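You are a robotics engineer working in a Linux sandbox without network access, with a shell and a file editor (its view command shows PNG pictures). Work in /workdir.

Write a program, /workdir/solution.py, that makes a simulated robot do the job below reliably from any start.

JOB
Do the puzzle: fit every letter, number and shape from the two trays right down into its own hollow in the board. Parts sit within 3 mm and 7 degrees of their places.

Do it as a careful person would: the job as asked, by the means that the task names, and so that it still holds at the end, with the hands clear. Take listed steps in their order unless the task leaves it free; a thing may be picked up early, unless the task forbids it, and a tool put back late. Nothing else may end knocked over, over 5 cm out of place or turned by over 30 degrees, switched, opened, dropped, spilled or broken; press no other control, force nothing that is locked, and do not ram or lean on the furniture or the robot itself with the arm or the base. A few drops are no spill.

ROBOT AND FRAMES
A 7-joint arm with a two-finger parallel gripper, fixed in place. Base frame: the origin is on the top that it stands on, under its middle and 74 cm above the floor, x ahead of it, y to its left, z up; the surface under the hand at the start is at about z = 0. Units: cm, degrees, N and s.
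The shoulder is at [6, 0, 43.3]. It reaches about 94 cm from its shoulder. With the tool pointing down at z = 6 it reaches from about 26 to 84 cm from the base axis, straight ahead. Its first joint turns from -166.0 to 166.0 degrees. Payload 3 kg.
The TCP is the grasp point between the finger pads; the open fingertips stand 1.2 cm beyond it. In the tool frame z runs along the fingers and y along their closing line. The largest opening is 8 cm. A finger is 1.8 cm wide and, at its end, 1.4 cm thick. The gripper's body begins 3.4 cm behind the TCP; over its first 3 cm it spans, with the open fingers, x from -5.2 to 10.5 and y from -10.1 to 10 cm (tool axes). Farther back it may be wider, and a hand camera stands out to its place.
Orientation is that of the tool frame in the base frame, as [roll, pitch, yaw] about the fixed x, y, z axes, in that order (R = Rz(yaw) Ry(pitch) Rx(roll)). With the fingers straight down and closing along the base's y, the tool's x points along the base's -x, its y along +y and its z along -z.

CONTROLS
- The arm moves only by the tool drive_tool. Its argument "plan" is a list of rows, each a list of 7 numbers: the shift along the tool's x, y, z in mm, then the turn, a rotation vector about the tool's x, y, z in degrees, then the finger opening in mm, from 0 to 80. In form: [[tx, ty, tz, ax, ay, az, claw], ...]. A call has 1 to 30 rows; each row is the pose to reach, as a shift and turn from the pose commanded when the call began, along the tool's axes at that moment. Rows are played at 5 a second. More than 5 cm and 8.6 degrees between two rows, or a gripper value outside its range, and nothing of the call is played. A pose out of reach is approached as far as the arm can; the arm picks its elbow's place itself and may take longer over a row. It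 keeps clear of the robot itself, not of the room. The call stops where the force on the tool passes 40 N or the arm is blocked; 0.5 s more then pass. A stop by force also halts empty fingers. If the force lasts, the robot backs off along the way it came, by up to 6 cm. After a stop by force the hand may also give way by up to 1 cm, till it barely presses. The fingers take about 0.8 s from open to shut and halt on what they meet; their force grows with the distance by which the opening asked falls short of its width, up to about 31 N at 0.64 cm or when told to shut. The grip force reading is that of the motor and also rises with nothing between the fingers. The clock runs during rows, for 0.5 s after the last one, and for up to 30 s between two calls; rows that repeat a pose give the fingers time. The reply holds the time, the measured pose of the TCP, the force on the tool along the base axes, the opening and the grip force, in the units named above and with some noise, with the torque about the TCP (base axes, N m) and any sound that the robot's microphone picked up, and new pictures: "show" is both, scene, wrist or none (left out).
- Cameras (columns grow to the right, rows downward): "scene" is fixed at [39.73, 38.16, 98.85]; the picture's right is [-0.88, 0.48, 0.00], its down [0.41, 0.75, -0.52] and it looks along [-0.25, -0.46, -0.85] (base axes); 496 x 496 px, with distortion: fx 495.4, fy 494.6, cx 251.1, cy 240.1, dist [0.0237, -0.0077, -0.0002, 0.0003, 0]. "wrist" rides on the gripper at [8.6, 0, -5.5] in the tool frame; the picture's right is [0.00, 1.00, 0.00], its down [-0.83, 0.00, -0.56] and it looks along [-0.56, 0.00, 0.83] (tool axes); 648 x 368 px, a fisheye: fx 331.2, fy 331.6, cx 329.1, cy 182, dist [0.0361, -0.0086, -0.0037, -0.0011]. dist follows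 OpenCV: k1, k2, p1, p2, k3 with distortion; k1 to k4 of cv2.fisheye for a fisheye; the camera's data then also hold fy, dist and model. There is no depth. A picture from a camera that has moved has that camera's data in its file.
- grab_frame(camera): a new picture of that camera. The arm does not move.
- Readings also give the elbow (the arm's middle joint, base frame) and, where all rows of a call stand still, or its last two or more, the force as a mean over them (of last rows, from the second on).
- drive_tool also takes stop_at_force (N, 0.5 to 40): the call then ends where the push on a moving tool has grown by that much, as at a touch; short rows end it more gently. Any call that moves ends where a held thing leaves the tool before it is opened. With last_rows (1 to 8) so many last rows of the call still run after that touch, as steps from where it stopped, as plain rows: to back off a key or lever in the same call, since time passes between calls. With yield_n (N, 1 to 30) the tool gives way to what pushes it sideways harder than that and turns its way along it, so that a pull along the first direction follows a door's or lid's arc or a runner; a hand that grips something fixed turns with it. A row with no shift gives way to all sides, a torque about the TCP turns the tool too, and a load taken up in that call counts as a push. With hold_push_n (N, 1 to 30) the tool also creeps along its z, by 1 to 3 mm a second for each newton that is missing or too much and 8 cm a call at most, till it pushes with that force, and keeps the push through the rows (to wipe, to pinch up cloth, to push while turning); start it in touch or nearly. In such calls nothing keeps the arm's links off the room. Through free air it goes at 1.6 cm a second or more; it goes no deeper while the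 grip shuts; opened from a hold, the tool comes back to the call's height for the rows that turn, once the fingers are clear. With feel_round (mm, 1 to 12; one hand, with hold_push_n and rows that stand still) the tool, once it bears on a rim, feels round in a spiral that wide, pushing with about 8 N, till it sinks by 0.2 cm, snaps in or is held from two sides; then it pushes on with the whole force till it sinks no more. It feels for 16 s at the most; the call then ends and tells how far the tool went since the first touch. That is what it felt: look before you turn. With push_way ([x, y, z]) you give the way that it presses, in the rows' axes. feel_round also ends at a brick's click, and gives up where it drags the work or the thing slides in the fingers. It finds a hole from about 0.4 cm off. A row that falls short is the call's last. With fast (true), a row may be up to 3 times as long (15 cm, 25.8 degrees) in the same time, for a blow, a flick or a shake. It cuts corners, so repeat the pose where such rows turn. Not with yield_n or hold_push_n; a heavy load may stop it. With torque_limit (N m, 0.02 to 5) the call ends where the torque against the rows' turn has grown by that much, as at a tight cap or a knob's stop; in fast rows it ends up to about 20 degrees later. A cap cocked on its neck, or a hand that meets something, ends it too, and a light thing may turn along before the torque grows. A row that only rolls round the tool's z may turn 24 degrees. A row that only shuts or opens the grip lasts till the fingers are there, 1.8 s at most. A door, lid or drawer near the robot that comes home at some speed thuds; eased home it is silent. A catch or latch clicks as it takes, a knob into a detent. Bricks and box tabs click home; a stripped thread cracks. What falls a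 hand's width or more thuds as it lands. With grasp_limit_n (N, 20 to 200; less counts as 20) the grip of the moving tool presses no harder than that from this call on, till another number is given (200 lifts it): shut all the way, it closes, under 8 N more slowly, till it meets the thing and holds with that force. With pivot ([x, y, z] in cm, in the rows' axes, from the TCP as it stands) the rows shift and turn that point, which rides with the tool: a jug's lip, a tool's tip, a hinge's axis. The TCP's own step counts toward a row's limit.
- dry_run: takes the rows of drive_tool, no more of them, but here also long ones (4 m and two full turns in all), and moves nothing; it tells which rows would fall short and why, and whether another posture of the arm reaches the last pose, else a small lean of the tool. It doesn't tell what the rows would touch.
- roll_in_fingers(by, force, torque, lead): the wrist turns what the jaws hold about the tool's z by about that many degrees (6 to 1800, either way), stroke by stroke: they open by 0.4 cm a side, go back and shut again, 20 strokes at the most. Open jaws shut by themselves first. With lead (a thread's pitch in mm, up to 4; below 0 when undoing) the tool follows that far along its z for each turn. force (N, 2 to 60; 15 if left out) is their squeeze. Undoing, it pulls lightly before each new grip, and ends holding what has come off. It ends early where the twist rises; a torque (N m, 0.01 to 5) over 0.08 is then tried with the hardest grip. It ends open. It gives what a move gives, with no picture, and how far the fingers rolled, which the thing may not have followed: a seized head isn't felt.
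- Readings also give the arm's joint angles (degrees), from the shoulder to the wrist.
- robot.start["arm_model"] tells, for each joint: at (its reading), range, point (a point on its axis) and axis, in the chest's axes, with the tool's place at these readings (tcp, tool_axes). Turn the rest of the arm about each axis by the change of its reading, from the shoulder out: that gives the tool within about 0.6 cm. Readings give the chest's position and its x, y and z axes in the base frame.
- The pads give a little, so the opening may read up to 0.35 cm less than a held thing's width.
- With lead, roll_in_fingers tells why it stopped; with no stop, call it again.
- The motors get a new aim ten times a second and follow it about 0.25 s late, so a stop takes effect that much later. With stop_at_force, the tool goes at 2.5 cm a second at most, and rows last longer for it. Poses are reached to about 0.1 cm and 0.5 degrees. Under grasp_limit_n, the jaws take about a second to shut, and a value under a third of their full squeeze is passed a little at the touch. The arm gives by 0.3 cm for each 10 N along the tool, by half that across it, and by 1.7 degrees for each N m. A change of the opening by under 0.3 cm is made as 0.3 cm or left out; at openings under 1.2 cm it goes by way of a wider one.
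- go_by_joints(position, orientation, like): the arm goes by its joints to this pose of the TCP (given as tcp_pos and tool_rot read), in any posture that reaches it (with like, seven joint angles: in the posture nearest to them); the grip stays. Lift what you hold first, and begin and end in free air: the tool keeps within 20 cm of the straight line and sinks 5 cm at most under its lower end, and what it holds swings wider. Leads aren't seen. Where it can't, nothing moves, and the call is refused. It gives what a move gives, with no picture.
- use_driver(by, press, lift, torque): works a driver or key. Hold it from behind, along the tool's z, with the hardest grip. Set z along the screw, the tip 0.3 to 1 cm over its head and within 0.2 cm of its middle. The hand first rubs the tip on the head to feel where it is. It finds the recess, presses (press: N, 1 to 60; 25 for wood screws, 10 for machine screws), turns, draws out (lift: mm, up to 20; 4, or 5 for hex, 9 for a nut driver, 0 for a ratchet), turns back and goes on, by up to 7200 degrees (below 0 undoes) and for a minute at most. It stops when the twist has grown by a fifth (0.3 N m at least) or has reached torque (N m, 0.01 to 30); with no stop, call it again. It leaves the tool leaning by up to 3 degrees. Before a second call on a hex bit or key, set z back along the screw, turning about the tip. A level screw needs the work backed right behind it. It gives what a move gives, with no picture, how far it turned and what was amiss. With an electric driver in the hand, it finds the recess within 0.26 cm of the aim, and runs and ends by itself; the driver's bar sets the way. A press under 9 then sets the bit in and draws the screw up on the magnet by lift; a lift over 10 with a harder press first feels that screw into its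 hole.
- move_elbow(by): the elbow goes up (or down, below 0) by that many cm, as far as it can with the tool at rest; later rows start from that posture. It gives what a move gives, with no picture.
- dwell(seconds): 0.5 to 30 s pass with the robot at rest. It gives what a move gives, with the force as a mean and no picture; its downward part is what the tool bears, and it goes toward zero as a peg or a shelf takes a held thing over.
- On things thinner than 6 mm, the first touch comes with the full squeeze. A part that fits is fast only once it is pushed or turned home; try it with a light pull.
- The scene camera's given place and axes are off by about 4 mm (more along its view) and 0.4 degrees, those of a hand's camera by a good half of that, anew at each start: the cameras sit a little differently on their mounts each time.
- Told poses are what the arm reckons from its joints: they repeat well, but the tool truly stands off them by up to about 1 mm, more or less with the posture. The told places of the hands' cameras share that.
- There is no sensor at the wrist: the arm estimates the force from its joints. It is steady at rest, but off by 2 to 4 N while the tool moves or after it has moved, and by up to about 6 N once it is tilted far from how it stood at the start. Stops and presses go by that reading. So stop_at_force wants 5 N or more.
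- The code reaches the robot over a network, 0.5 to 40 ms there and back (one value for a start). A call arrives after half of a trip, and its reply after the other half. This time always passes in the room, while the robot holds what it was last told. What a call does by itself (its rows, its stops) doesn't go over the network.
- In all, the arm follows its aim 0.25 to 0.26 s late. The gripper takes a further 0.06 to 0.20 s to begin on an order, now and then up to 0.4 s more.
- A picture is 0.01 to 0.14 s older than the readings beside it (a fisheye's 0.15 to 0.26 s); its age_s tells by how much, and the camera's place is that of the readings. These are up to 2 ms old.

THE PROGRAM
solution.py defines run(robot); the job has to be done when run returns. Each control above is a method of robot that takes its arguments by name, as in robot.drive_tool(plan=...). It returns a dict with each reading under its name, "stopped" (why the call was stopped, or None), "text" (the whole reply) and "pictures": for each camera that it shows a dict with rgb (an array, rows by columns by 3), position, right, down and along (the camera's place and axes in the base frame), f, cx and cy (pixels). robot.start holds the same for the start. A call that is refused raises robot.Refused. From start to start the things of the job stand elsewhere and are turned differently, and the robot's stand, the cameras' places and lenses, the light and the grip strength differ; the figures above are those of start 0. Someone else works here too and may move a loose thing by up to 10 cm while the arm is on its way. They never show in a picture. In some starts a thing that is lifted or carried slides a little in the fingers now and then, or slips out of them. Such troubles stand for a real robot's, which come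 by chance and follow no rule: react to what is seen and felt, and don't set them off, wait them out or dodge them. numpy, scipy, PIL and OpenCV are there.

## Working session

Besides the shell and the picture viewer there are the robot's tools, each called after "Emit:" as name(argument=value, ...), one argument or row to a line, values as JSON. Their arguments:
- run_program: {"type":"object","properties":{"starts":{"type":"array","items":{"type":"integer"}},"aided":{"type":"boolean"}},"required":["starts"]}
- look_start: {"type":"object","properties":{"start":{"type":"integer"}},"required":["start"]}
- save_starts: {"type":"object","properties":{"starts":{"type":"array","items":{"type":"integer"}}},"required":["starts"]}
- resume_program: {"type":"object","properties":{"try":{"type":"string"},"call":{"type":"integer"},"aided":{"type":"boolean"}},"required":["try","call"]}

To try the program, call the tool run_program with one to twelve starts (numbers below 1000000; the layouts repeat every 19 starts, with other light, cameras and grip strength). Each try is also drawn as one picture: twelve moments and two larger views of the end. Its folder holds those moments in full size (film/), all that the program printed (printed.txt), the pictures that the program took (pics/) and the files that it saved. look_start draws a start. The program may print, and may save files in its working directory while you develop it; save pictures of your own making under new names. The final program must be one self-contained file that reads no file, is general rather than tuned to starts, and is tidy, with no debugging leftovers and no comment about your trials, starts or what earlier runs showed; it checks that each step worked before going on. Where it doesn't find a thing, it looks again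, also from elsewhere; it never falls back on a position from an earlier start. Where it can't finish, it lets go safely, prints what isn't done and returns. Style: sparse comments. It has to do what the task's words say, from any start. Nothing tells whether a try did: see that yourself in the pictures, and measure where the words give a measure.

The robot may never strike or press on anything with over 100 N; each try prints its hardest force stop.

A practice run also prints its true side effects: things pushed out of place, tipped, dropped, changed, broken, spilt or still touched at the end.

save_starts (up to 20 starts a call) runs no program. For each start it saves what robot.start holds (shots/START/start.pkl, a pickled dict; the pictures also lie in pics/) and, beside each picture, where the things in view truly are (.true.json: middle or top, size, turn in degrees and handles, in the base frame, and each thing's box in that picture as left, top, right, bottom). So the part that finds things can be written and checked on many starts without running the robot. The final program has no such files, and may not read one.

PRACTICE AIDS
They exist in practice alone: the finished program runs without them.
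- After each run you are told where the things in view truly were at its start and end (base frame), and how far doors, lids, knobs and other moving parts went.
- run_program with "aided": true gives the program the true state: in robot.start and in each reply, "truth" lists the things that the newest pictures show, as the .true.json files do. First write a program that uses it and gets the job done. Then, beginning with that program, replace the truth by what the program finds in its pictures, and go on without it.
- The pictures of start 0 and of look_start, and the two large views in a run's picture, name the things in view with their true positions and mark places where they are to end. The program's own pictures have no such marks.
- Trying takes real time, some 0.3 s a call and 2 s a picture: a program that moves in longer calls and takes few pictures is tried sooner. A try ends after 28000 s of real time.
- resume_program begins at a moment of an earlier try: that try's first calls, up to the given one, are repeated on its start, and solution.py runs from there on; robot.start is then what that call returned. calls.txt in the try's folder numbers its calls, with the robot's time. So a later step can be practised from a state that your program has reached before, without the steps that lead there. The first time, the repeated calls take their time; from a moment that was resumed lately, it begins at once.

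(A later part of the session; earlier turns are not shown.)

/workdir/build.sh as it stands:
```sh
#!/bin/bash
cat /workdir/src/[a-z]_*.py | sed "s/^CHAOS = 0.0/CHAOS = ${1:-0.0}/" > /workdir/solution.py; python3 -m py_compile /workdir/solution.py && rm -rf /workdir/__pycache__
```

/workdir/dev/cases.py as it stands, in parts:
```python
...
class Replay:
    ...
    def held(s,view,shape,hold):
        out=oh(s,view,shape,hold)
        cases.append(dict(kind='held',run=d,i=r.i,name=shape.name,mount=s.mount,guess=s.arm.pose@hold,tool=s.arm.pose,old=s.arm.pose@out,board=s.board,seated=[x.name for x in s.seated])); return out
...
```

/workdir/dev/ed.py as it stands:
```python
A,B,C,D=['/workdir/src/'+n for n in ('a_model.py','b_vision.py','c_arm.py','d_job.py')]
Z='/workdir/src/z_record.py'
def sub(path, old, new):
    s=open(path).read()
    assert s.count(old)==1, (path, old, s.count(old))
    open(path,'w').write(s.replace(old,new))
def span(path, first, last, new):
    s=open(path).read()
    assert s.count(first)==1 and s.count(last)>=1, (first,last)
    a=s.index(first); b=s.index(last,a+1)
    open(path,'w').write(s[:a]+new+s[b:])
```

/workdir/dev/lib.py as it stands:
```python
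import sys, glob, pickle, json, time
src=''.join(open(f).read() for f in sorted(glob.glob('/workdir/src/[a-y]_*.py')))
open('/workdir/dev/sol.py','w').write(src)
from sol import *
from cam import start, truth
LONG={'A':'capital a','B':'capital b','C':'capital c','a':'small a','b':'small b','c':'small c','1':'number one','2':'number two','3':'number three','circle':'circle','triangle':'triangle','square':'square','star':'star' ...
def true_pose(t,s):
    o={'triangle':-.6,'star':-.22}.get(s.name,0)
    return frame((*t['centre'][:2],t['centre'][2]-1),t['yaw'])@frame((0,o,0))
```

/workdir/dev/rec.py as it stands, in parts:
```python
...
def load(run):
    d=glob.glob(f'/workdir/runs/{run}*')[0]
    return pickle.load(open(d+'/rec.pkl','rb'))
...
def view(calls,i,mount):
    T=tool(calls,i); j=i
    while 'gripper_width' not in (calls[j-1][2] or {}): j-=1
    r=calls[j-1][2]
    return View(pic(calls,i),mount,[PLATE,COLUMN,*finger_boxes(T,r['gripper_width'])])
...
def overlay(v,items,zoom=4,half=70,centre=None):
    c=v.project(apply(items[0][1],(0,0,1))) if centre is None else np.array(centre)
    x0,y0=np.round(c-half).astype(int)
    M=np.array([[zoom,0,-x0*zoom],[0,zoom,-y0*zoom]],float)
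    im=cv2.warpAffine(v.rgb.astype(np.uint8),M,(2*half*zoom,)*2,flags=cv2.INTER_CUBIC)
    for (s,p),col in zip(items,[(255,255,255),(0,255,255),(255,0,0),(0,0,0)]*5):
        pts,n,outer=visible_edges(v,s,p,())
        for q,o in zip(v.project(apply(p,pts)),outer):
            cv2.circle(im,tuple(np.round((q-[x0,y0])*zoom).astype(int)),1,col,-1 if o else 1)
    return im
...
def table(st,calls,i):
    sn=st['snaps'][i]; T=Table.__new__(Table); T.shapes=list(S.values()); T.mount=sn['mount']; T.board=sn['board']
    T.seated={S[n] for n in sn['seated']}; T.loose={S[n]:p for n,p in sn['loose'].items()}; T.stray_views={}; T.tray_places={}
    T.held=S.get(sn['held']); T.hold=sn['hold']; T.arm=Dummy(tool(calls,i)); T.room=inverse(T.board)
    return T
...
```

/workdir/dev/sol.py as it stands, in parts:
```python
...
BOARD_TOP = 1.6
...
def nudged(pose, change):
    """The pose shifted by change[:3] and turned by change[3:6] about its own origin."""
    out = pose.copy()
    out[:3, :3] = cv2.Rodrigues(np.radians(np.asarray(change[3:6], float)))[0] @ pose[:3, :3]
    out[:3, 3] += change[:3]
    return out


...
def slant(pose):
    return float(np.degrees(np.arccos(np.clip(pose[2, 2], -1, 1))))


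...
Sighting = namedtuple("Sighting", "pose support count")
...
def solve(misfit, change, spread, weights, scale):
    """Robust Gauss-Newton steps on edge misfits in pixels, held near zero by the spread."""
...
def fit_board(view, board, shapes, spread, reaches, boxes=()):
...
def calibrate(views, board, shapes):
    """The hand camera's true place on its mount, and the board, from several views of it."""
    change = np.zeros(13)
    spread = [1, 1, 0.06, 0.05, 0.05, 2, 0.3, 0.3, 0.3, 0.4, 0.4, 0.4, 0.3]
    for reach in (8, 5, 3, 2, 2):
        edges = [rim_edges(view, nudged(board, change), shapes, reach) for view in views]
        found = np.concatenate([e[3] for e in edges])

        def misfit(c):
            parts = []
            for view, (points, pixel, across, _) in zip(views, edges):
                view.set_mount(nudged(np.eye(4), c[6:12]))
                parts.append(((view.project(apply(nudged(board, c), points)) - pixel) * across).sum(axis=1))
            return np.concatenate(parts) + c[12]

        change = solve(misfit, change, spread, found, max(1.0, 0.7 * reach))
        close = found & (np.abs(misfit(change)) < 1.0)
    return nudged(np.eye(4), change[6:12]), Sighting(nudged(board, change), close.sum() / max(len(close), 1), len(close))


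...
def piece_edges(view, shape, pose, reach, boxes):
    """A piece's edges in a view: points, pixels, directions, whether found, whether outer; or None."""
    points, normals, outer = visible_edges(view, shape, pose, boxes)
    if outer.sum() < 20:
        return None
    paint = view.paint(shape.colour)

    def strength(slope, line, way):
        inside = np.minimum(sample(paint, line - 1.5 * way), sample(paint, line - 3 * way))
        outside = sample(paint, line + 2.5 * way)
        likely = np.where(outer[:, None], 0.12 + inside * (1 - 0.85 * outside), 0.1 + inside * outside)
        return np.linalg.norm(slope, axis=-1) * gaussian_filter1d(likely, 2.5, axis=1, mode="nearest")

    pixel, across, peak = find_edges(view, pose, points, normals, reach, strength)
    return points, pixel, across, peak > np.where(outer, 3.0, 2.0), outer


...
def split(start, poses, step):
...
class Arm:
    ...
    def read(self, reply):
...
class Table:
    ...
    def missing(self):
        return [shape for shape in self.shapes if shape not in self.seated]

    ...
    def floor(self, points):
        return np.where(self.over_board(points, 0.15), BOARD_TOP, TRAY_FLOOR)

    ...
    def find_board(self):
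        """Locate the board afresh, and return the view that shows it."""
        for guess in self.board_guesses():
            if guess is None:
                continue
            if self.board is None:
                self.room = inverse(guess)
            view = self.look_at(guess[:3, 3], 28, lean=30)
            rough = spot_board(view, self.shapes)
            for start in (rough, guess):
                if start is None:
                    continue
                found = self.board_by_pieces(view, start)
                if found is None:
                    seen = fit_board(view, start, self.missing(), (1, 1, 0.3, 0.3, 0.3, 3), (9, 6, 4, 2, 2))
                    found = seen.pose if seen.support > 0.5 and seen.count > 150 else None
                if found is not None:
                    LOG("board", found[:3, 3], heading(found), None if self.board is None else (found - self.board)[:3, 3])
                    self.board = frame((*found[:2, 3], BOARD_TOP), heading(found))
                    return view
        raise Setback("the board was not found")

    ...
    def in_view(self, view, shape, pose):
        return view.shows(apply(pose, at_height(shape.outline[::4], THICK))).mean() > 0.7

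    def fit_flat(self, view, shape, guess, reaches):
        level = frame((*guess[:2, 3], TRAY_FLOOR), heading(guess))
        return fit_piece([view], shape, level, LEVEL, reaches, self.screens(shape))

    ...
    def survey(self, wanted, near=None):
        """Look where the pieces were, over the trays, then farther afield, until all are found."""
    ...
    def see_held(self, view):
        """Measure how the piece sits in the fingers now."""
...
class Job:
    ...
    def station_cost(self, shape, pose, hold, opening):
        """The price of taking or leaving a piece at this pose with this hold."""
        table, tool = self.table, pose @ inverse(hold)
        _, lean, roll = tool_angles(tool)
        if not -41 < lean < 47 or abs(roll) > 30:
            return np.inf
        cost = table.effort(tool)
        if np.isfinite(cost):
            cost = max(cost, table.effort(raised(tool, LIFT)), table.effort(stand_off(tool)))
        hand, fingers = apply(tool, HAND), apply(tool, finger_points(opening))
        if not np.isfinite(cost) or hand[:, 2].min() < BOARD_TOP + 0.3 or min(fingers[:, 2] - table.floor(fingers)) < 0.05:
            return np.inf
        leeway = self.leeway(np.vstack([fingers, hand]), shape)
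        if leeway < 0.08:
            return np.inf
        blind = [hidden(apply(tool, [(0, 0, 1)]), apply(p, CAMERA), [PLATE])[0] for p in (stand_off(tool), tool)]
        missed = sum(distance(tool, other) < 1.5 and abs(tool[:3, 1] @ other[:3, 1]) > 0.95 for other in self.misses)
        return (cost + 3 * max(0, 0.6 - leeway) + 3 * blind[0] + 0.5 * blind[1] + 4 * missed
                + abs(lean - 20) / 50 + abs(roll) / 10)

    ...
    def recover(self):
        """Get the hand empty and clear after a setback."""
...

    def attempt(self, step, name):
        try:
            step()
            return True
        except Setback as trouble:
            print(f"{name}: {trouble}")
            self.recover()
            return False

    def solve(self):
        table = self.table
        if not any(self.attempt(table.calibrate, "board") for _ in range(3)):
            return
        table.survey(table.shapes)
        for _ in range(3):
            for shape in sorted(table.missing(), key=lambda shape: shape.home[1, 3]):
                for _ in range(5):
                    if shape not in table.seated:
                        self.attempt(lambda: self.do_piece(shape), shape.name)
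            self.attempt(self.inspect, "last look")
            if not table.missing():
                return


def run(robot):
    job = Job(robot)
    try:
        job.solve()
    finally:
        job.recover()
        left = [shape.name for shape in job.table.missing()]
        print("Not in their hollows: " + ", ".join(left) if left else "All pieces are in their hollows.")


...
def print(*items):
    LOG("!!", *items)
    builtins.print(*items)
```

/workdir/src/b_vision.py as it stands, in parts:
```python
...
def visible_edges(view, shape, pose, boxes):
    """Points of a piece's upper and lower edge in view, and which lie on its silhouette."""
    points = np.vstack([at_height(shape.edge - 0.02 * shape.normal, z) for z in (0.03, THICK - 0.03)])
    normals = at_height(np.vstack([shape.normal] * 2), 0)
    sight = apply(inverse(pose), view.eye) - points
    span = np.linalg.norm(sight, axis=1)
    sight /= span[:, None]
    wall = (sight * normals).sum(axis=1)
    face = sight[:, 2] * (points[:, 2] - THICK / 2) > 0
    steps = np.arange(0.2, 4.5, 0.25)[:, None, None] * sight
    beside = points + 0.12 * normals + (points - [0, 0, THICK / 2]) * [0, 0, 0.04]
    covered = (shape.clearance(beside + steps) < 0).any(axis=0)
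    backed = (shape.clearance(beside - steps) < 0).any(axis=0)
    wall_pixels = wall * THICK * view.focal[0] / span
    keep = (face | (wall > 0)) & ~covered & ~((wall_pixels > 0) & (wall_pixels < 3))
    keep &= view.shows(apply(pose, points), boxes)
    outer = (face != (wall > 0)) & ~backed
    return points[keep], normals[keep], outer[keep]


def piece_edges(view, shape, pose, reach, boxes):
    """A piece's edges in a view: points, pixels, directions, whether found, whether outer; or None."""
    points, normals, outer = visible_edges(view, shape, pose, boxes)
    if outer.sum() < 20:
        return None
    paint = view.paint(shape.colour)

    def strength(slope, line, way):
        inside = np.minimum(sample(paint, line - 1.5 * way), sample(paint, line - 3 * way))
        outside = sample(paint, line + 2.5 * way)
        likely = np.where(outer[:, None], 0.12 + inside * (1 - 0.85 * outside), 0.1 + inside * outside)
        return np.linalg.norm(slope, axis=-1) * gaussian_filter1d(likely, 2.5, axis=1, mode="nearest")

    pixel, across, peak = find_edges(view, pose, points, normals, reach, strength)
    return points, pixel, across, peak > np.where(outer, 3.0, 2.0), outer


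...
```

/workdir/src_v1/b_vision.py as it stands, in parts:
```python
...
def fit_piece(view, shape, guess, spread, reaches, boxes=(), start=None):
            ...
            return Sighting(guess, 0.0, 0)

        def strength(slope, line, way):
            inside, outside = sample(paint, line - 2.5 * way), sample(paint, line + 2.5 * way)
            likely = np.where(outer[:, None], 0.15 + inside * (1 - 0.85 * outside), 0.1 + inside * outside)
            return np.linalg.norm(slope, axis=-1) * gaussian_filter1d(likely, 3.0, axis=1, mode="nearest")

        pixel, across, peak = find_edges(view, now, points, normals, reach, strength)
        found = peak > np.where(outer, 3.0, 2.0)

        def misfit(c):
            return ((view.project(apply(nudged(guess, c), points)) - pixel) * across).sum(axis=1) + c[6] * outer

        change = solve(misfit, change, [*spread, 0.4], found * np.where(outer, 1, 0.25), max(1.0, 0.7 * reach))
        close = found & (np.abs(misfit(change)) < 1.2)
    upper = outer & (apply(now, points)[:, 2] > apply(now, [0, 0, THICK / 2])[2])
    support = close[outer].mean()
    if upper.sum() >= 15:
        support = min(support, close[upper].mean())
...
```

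View /workdir/dev/t.png

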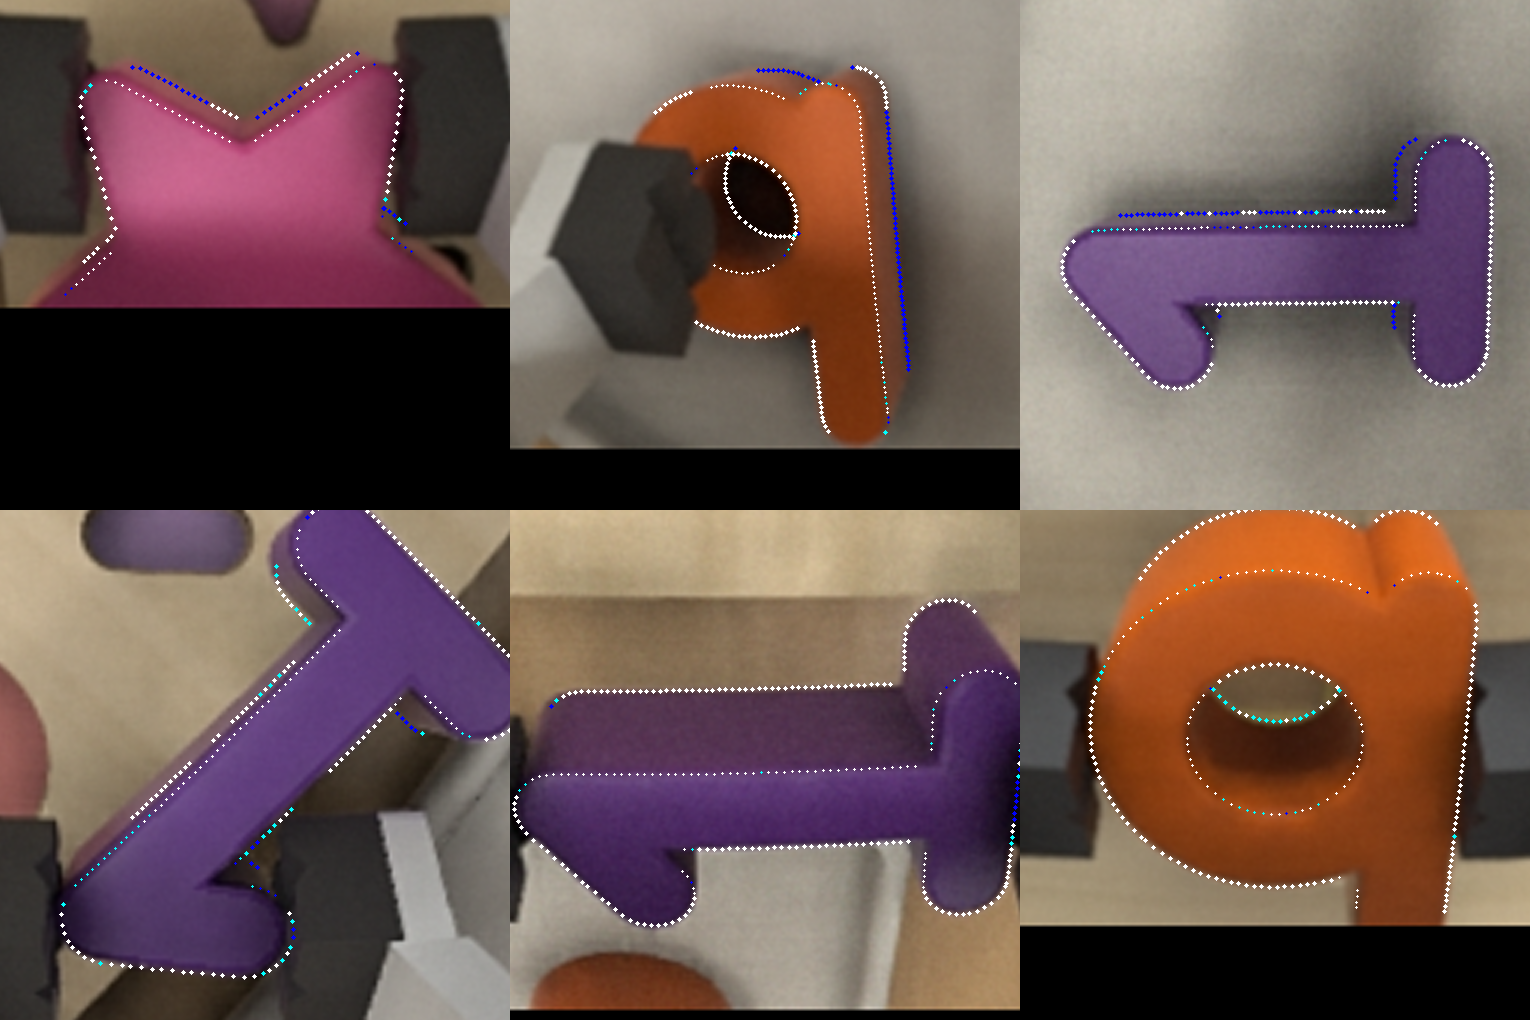

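```bash
cd /workdir/dev; cp -r ../src ../src_v3; cat > heldbench.py <<'E'
from rec import *
import sol, re
out=[]
for d in sorted(glob.glob('/workdir/runs/011_*')):
    run=d.split('/')[-1]; st,calls=load(run)
    L=open(d+'/log.txt').read().split('\n')
    ids=[int(l.split()[0]) for l in L if len(l.split())>1 and l.split()[1]=='held']
    for i in ids:
        T=table(st,calls,i); v=view(calls,i,T.mount); h=T.hold.copy(); got=[]
        sol.LOG=lambda *a: got.append(a)
        try: T.see_held(v)
        except Setback: pass
        a=got[-1]; out.append((run,i,T.held.name,*a[1],*a[2],a[3][0]))
H=np.array([o[3:] for o in out])
for o in out:
    if abs(o[7])>3 or o[9]<0.85: print(o[:3],np.round(o[3:],2))
print(len(H),H.std(0).round(2),H.mean(0).round(2))
# tray fits
S2=[]
for d in sorted(glob.glob('/workdir/runs/011_*')):
    run=d.split('/')[-1]; st,calls=load(run)
    L=open(d+'/log.txt').read().split('\n')
    ids=sorted({int(l.split()[0]) for l in L if len(l.split())>1 and l.split()[1] in('seen','gone')})
    for i in ids:
        if i not in st['snaps']: continue
        T=table(st,calls,i); v=view(calls,i,T.mount)
        for s,p in T.loose.items():
            if abs(p[2,3]-0.5)<0.15 and slant(p)<2 and T.in_view(v,s,p):
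                seen=T.fit_flat(v,s,p,(7,4,2,2)); S2.append(seen.support)
                if seen.support<0.75: print(run,i,s.name,round(seen.support,2),(seen.pose-p)[:3,3].round(2))
print(len(S2),np.percentile(S2,[1,5,25,50]).round(2))
E
python3 heldbench.py
```

```text
('011_start38', 58, '1') [-0.09  0.02 -0.02  0.05  0.7  -0.31  0.75]
('011_start38', 104, '3') [ 0.05 -0.05 -0.02 -0.23 -0.99  0.39  0.8 ]
('011_start38', 128, 'star') [ 0.03 -0.12  0.01 -0.29  0.41  1.71  0.82]
('011_start43', 37, '1') [-0.12  0.06 -0.04  0.05  0.4  -1.    0.82]
('011_start43', 46, '1') [ 0.02  0.01 -0.01  0.08  1.12 -0.09  0.84]
('011_start43', 69, '2') [-0.05  0.   -0.03  0.2   0.11 -1.06  0.71]
('011_start43', 116, 'star') [-0.05  0.14  0.17  1.45 -1.36  2.76  0.72]
('011_start43', 125, 'star') [  0.39  -0.12   0.26  -0.51 -10.96  -2.47   0.89]
('011_start43', 151, 'star') [  0.28   0.03   0.26   0.1  -10.52   0.92   0.92]
('011_start43', 177, 'star') [ 2.900e-01 -1.000e-02  2.600e-01  1.100e-01 -1.027e+01  6.500e-01
  9.500e-01]
('011_start43', 203, 'star') [ 0.05  0.   -0.02 -0.14 -0.25  1.    0.7 ]
('011_start43', 319, 'triangle') [ 0.06 -0.05 -0.02 -0.33 -0.24 -0.04  0.79]
('011_start46', 226, 'triangle') [-0.07  0.06  0.15 -0.16  0.02  0.01  0.81]
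('011_start47', 40, '1') [ 0.18  0.18 -0.05  0.62 -6.43 -4.19  0.87]
('011_start47', 49, '1') [-0.15 -0.1   0.01 -0.25  3.67 -0.35  0.92]
('011_start50', 81, '1') [ 0.23  0.   -0.09 -0.53 -6.3   1.19  0.87]
('011_start50', 90, '1') [ 0.08 -0.01  0.09 -0.2  -3.9  -1.    0.84]
('011_start50', 138, '3') [ 0.09  0.06  0.02  0.05 -0.6  -1.23  0.78]
('011_start50', 207, 'a') [ 0.04  0.07 -0.11  0.1  -3.7  -0.16  0.93]
('011_start54', 202, 'b') [ 0.08  0.01  0.1   0.13 -4.46 -0.28  0.96]
119 [0.08 0.06 0.07 0.25 1.99 0.81 0.07] [ 0.02  0.03  0.03 -0.02 -0.76 -0.08  0.94]
011_start39 82 b 0.49 [-0.02 -0.04  0.01]
011_start43 86 b 0.58 [-0.02 -0.12 -0.01]
011_start43 243 a 0.71 [-0.07  0.01  0.  ]
011_start49 27 1 0.65 [-0.05  0.03 -0.01]
011_start49 74 b 0.62 [-0.13 -0.02 -0.01]
011_start50 41 1 0.66 [0.02 0.21 0.  ]
011_start50 55 1 0.7 [-0.08  0.19 -0.05]
011_start50 201 B 0.74 [0.04 0.29 0.01]
011_start54 71 b 0.57 [-0.02  0.11  0.01]
216 [0.59 0.78 0.95 0.99]
```

```bash
cd /workdir/dev; cat > t.py <<'E'
from ed import *
sub(B,'''    """Points of a piece's upper and lower edge in view, and which lie on its silhouette."""''',
 '''    """Points of a piece's upper and lower edge in view, which lie on its silhouette, and which may be faint."""''')
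sub(B,'''    return points[keep], normals[keep], outer[keep]
''','''    # A wall seen at a grazing angle blends into its surroundings.
    faint = ~face & (wall < 0.2)
    return points[keep], normals[keep], outer[keep], faint[keep]
''')
sub(B,'''    points, normals, outer = visible_edges(view, shape, pose, boxes)''','''    points, normals, outer, faint = visible_edges(view, shape, pose, boxes)''')
sub(B,'''    return points, pixel, across, peak > np.where(outer, 3.0, 2.0), outer
''','''    found = peak > np.where(outer, 3.0, 2.0)
    return [part[found | ~faint] for part in (points, pixel, across, found, outer)]
''')
E
python3 t.py; sed -i 's/pts,n,outer=visible_edges/pts,n,outer,_=visible_edges/' rec.py; grep -n "min(shares)" ../src/b_vision.py; python3 heldbench.py
```

```text
284:    return Sighting(pose, min(shares), len(edges))
('011_start38', 58, '1') [-0.09  0.02 -0.02  0.05  0.7  -0.31  0.76]
('011_start38', 104, '3') [ 0.05 -0.05 -0.02 -0.23 -0.99  0.39  0.8 ]
('011_start43', 319, 'triangle') [ 0.06 -0.05 -0.02 -0.33 -0.24 -0.04  0.8 ]
('011_start46', 226, 'triangle') [-0.07  0.06  0.15 -0.16  0.02  0.01  0.82]
('011_start47', 40, '1') [ 0.18  0.18 -0.05  0.62 -6.43 -4.19  0.88]
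('011_start47', 49, '1') [-0.15 -0.1   0.01 -0.25  3.67 -0.35  0.99]
('011_start50', 81, '1') [ 0.23  0.   -0.09 -0.53 -6.3   1.19  0.87]
('011_start50', 90, '1') [ 0.08 -0.01  0.09 -0.2  -3.9  -1.    0.84]
('011_start50', 138, '3') [ 0.09  0.06  0.02  0.05 -0.6  -1.23  0.78]
('011_start50', 207, 'a') [ 0.04  0.07 -0.11  0.1  -3.7  -0.16  0.93]
('011_start54', 202, 'b') [ 0.08  0.01  0.1   0.13 -4.46 -0.28  0.96]
119 [0.07 0.05 0.06 0.21 1.22 0.76 0.05] [ 0.01  0.03  0.02 -0.03 -0.5  -0.08  0.95]
011_start49 27 1 0.65 [-0.05  0.03 -0.01]
216 [0.79 0.91 0.98 1.  ]
```

```bash
cd /workdir/dev; cat > t.py <<'E'
from ed import *
sub(B,'''    if outer.sum() < 20:
        return None''','''    if (outer & ~faint).sum() < 20:
        return None''')
E
python3 t.py; python3 heldbench.py | tail -4; cat searchbench.py; time python3 searchbench.py 2>&1 | tail -40
```

```text
('011_start54', 202, 'b') [ 0.08  0.01  0.1   0.13 -4.46 -0.28  0.96]
119 [0.07 0.05 0.06 0.21 1.22 0.76 0.05] [ 0.01  0.03  0.02 -0.03 -0.5  -0.08  0.95]
011_start49 27 1 0.65 [-0.05  0.03 -0.01]
216 [0.79 0.91 0.98 1.  ]
from rec import *
import sol
sol.LOG=lambda *a:None
for run in sys.argv[2:]:
    st,calls=load(run)
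    log=open(glob.glob(f'/workdir/runs/{run}*')[0]+'/log.txt').read().split('\n')
    seen=set()
    for n,l in enumerate(log):
        w=l.split()
        if len(w)>2 and w[1]=='search' and w[2]=='0' and w[0] not in seen:
            seen.add(w[0]); i=int(w[0])
            f=next((m.split() for m in log[n:n+40] if len(m.split())>2 and m.split()[1]=='found'),None)
            if not f: continue
            s=S[f[2]]
            if len(seen)%int(sys.argv[1]): continue
            ids=[k for k in range(1,i+1) if calls[k-1][0]=='grab_frame'][-2:]
            T=table(st,calls,ids[-1]); T.forget(s); vs=[view(calls,k,T.mount) for k in ids]
            tr=next((t for t in calls[i-1][2].get('truth',[]) if t['name']==LONG[s.name]+' piece'),None)
            if not tr: continue
            t0=time.time()
            b=T.search_near(vs,s,np.array([tr['centre'][0]+1,tr['centre'][1]-1,3.0]),[LYING,LEANING,STANDING]+[OVERTURNED]*(not s.reversible))
            c=apply(b.pose,s.body); 
            tl=tr['tilt']; e=min(abs(slant(b.pose)-tl),abs(180-slant(b.pose)-tl) if s.reversible else 999)
            print(run,i,s.name,'tilt',tl,'got',round(slant(b.pose)),'sup',round(b.support,2),'dz',round(apply(b.pose,CENTRE)[2]-tr['centre'][2],1),f'{time.time()-t0:.0f}s','BAD' if e>7 or b.support<0.8 else '')
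real	0m1.055s
user	0m1.217s
sys	0m0.044s
```

```bash
cd /workdir/dev; time python3 searchbench.py 1 009_start21 010_start24 2>&1 | tail -60
```

```text
009_start21 333 square tilt 180 got 2 sup 1.0 dz -0.1 1s 
009_start21 375 a tilt 90 got 90 sup 0.82 dz -0.2 12s 
009_start21 404 a tilt 180 got 3 sup 0.97 dz -0.1 1s 
009_start21 446 c tilt 90 got 90 sup 0.94 dz -0.1 11s 
009_start21 475 c tilt 90 got 90 sup 0.96 dz -0.4 11s 
009_start21 504 c tilt 90 got 90 sup 0.99 dz 0.0 11s 
009_start21 533 c tilt 90 got 89 sup 0.93 dz -0.2 11s 
009_start21 585 b tilt 0 got 0 sup 0.98 dz -0.1 2s 
009_start21 637 triangle tilt 0 got 2 sup 0.98 dz -0.3 1s 
009_start21 679 circle tilt 116 got 64 sup 1.0 dz -0.2 2s 
009_start21 713 circle tilt 180 got 1 sup 0.98 dz -0.1 0s 
009_start21 761 A tilt 90 got 90 sup 0.97 dz 0.1 11s 
009_start21 791 A tilt 0 got 1 sup 1.0 dz -0.0 1s 
009_start21 833 B tilt 0 got 1 sup 1.0 dz -0.1 2s 
009_start21 1239 C tilt 90 got 90 sup 0.91 dz -0.1 12s 
009_start21 1268 C tilt 90 got 90 sup 0.93 dz -0.3 5s 
009_start21 1297 C tilt 90 got 90 sup 0.92 dz -0.1 10s 
009_start21 1326 C tilt 90 got 90 sup 0.92 dz -0.1 10s 
009_start21 1361 C tilt 90 got 90 sup 0.93 dz -0.2 11s 
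009_start21 1373 1 tilt 90 got 90 sup 0.95 dz -0.0 12s 
009_start21 1402 1 tilt 90 got 90 sup 0.97 dz -0.0 12s 
009_start21 1431 1 tilt 90 got 90 sup 0.94 dz -0.0 13s 
009_start21 1460 1 tilt 90 got 90 sup 0.97 dz -0.0 12s 
009_start21 1489 1 tilt 90 got 90 sup 0.97 dz -0.1 12s 
009_start21 1535 C tilt 90 got 90 sup 0.9 dz -0.2 12s 
009_start21 1554 C tilt 90 got 90 sup 0.85 dz -0.2 16s 
009_start21 1581 C tilt 0 got 1 sup 1.0 dz 0.0 2s 
009_start21 1617 1 tilt 90 got 90 sup 0.98 dz 0.0 13s 
010_start24 32 B tilt 0 got 0 sup 1.0 dz 0.0 2s 
010_start24 52 1 tilt 90 got 90 sup 1.0 dz 0.2 13s 
010_start24 75 1 tilt 90 got 91 sup 1.0 dz 0.1 14s 
010_start24 98 1 tilt 0 got 0 sup 1.0 dz 0.2 2s 
010_start24 141 2 tilt 12 got 11 sup 0.98 dz 0.1 2s 
010_start24 171 2 tilt 0 got 0 sup 1.0 dz -0.0 2s 
010_start24 214 3 tilt 90 got 88 sup 0.95 dz 0.1 14s 
010_start24 238 3 tilt 90 got 92 sup 0.84 dz 0.0 23s 
010_start24 261 3 tilt 0 got 0 sup 0.98 dz 0.1 1s 
010_start24 305 star tilt 0 got 0 sup 1.0 dz 0.1 1s 
010_start24 332 star tilt 0 got 1 sup 1.0 dz 0.1 1s 
010_start24 376 square tilt 90 got 87 sup 0.94 dz 0.0 7s 
010_start24 400 square tilt 180 got 2 sup 1.0 dz 0.0 1s 
010_start24 452 a tilt 90 got 92 sup 0.79 dz -0.0 13s BAD
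010_start24 475 a tilt 180 got 1 sup 0.99 dz 0.2 1s 
010_start24 515 c tilt 0 got 1 sup 0.97 dz 0.1 1s 
010_start24 534 c tilt 90 got 90 sup 0.93 dz 0.1 10s 
010_start24 557 c tilt 180 got 0 sup 0.99 dz 0.1 1s 
010_start24 600 b tilt 90 got 90 sup 1.0 dz 0.1 11s 
010_start24 617 b tilt 90 got 90 sup 0.99 dz -0.1 11s 
010_start24 641 b tilt 90 got 90 sup 0.68 dz 0.1 22s BAD
010_start24 664 b tilt 0 got 1 sup 0.92 dz 0.1 2s 
010_start24 713 triangle tilt 90 got 90 sup 0.87 dz 0.3 7s 
010_start24 736 triangle tilt 0 got 1 sup 0.99 dz 0.2 1s 
010_start24 779 circle tilt 90 got 86 sup 0.81 dz 0.1 6s 
010_start24 802 circle tilt 0 got 2 sup 0.91 dz -0.0 0s 
010_start24 845 A tilt 90 got 90 sup 0.99 dz -0.0 12s 
010_start24 868 A tilt 0 got 1 sup 0.99 dz 0.1 2s 
010_start24 902 B tilt 0 got 0 sup 0.97 dz 0.0 2s 
010_start24 930 B tilt 0 got 0 sup 0.96 dz 0.0 2s 
010_start24 975 C tilt 90 got 90 sup 0.92 dz 0.1 12s 
010_start24 998 C tilt 0 got 1 sup 0.99 dz 0.1 2s 
real	7m58.336s
user	7m57.678s
sys	0m0.369s
```

```bash
cd /workdir; cat > dev/final.py <<'E'
import ast, glob, builtins
src=''.join(open(f).read() for f in sorted(glob.glob('/workdir/src/[a-d]_*.py')))
tree=ast.parse(src); drop=set()
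for n in ast.walk(tree):
    if isinstance(n,ast.Expr) and isinstance(n.value,ast.Call) and getattr(n.value.func,'id','')=='LOG':
        drop|=set(range(n.lineno,n.end_lineno+1))
out=''.join(l for k,l in enumerate(src.splitlines(True),1) if k not in drop)
open('/workdir/solution.py','w').write(out)
tree=ast.parse(out)
for k,l in enumerate(out.splitlines(),1):
    if len(l)>120: print('long',k,len(l),l.strip()[:70])
loads={n.id for n in ast.walk(tree) if isinstance(n,ast.Name) and isinstance(n.ctx,ast.Load)}|{n.attr for n in ast.walk(tree) if isinstance(n,ast.Attribute) and isinstance(n.ctx,ast.Load)}
stores={n.id for n in ast.walk(tree) if isinstance(n,ast.Name) and isinstance(n.ctx,ast.Store)}|{n.attr for n in ast.walk(tree) if isinstance(n,ast.Attribute) and isinstance(n.ctx,ast.Store)}
defs={n.name for n in ast.walk(tree) if isinstance(n,(ast.FunctionDef,ast.ClassDef))}|{(a.asname or a.name) for n in ast.walk(tree) if isinstance(n,(ast.Import,ast.ImportFrom)) for a in n.names}
args={a.arg for n in ast.walk(tree) if isinstance(n,ast.arguments) for a in n.args}|{n.name for n in ast.walk(tree) if isinstance(n,ast.ExceptHandler) and n.name}
print('unused globally',sorted((stores|defs)-loads))
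print('undefined',sorted({n.id for n in ast.walk(tree) if isinstance(n,ast.Name)}-stores-defs-args-set(dir(builtins))))
for f in ast.walk(tree):
    if isinstance(f,ast.FunctionDef):
        L={n.id for n in ast.walk(f) if isinstance(n,ast.Name) and isinstance(n.ctx,ast.Load)}
        S={n.id for n in ast.walk(f) if isinstance(n,ast.Name) and isinstance(n.ctx,ast.Store)}|{a.arg for a in f.args.args}
        if S-L-{'_','self'}: print('unused in',f.name,S-L-{'_','self'})
print(len(out.splitlines()),'lines')
E
python3 dev/final.py
```

```text
long 438 121 return nudged(np.eye(4), change[6:12]), Sighting(nudged(board, change)
long 1214 123 if not np.isfinite(cost) or hand[:, 2].min() < BOARD_TOP + 0.3 or min(
unused globally ['_', '__init__', 'run']
undefined []
1477 lines
```

```bash
cd /workdir/dev; cat > t.py <<'E'
from ed import *
sub(B,'''    return nudged(np.eye(4), change[6:12]), Sighting(nudged(board, change), close.sum() / max(len(close), 1), len(close))
''','''    support = close.sum() / max(len(close), 1)
    return nudged(np.eye(4), change[6:12]), Sighting(nudged(board, change), support, len(close))
''')
sub(D,'''        if not np.isfinite(cost) or hand[:, 2].min() < BOARD_TOP + 0.3 or min(fingers[:, 2] - table.floor(fingers)) < 0.05:
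            return np.inf
''','''        too_low = hand[:, 2].min() < BOARD_TOP + 0.3 or min(fingers[:, 2] - table.floor(fingers)) < 0.05
        if too_low or not np.isfinite(cost):
            return np.inf
''')
sub(D,'''                if found is None:
                    seen = fit_board(''','''                if found is None and self.missing():
                    seen = fit_board(''')
sub(D,'''    def attempt(self, step, name):
        try:
            step()
            return True
        except Setback as trouble:
''','''    def attempt(self, step, name):
        """Run a step; after trouble of any kind, say so and get the hand empty and clear."""
        try:
            step()
            return True
        except Exception as trouble:
''')
sub(D,'''        table.survey(table.shapes)
''','''        self.attempt(lambda: table.survey(table.shapes), "first look")
''')
sub(D,'''    job = Job(robot)
    try:
        job.solve()
    finally:
        job.recover()
        left = [shape.name for shape in job.table.missing()]
        print("Not in their hollows: " + ", ".join(left) if left else "All pieces are in their hollows.")
''','''    job = Job(robot)
    job.solve()
    job.recover()
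    left = [shape.name for shape in job.table.missing()]
    print("Not in their hollows: " + ", ".join(left) if left else "All pieces are in their hollows.")
''')
E
python3 t.py; cd ..; python3 dev/final.py; bash build.sh
```

```text
unused globally ['_', '__init__', 'run']
undefined []
1478 lines
```

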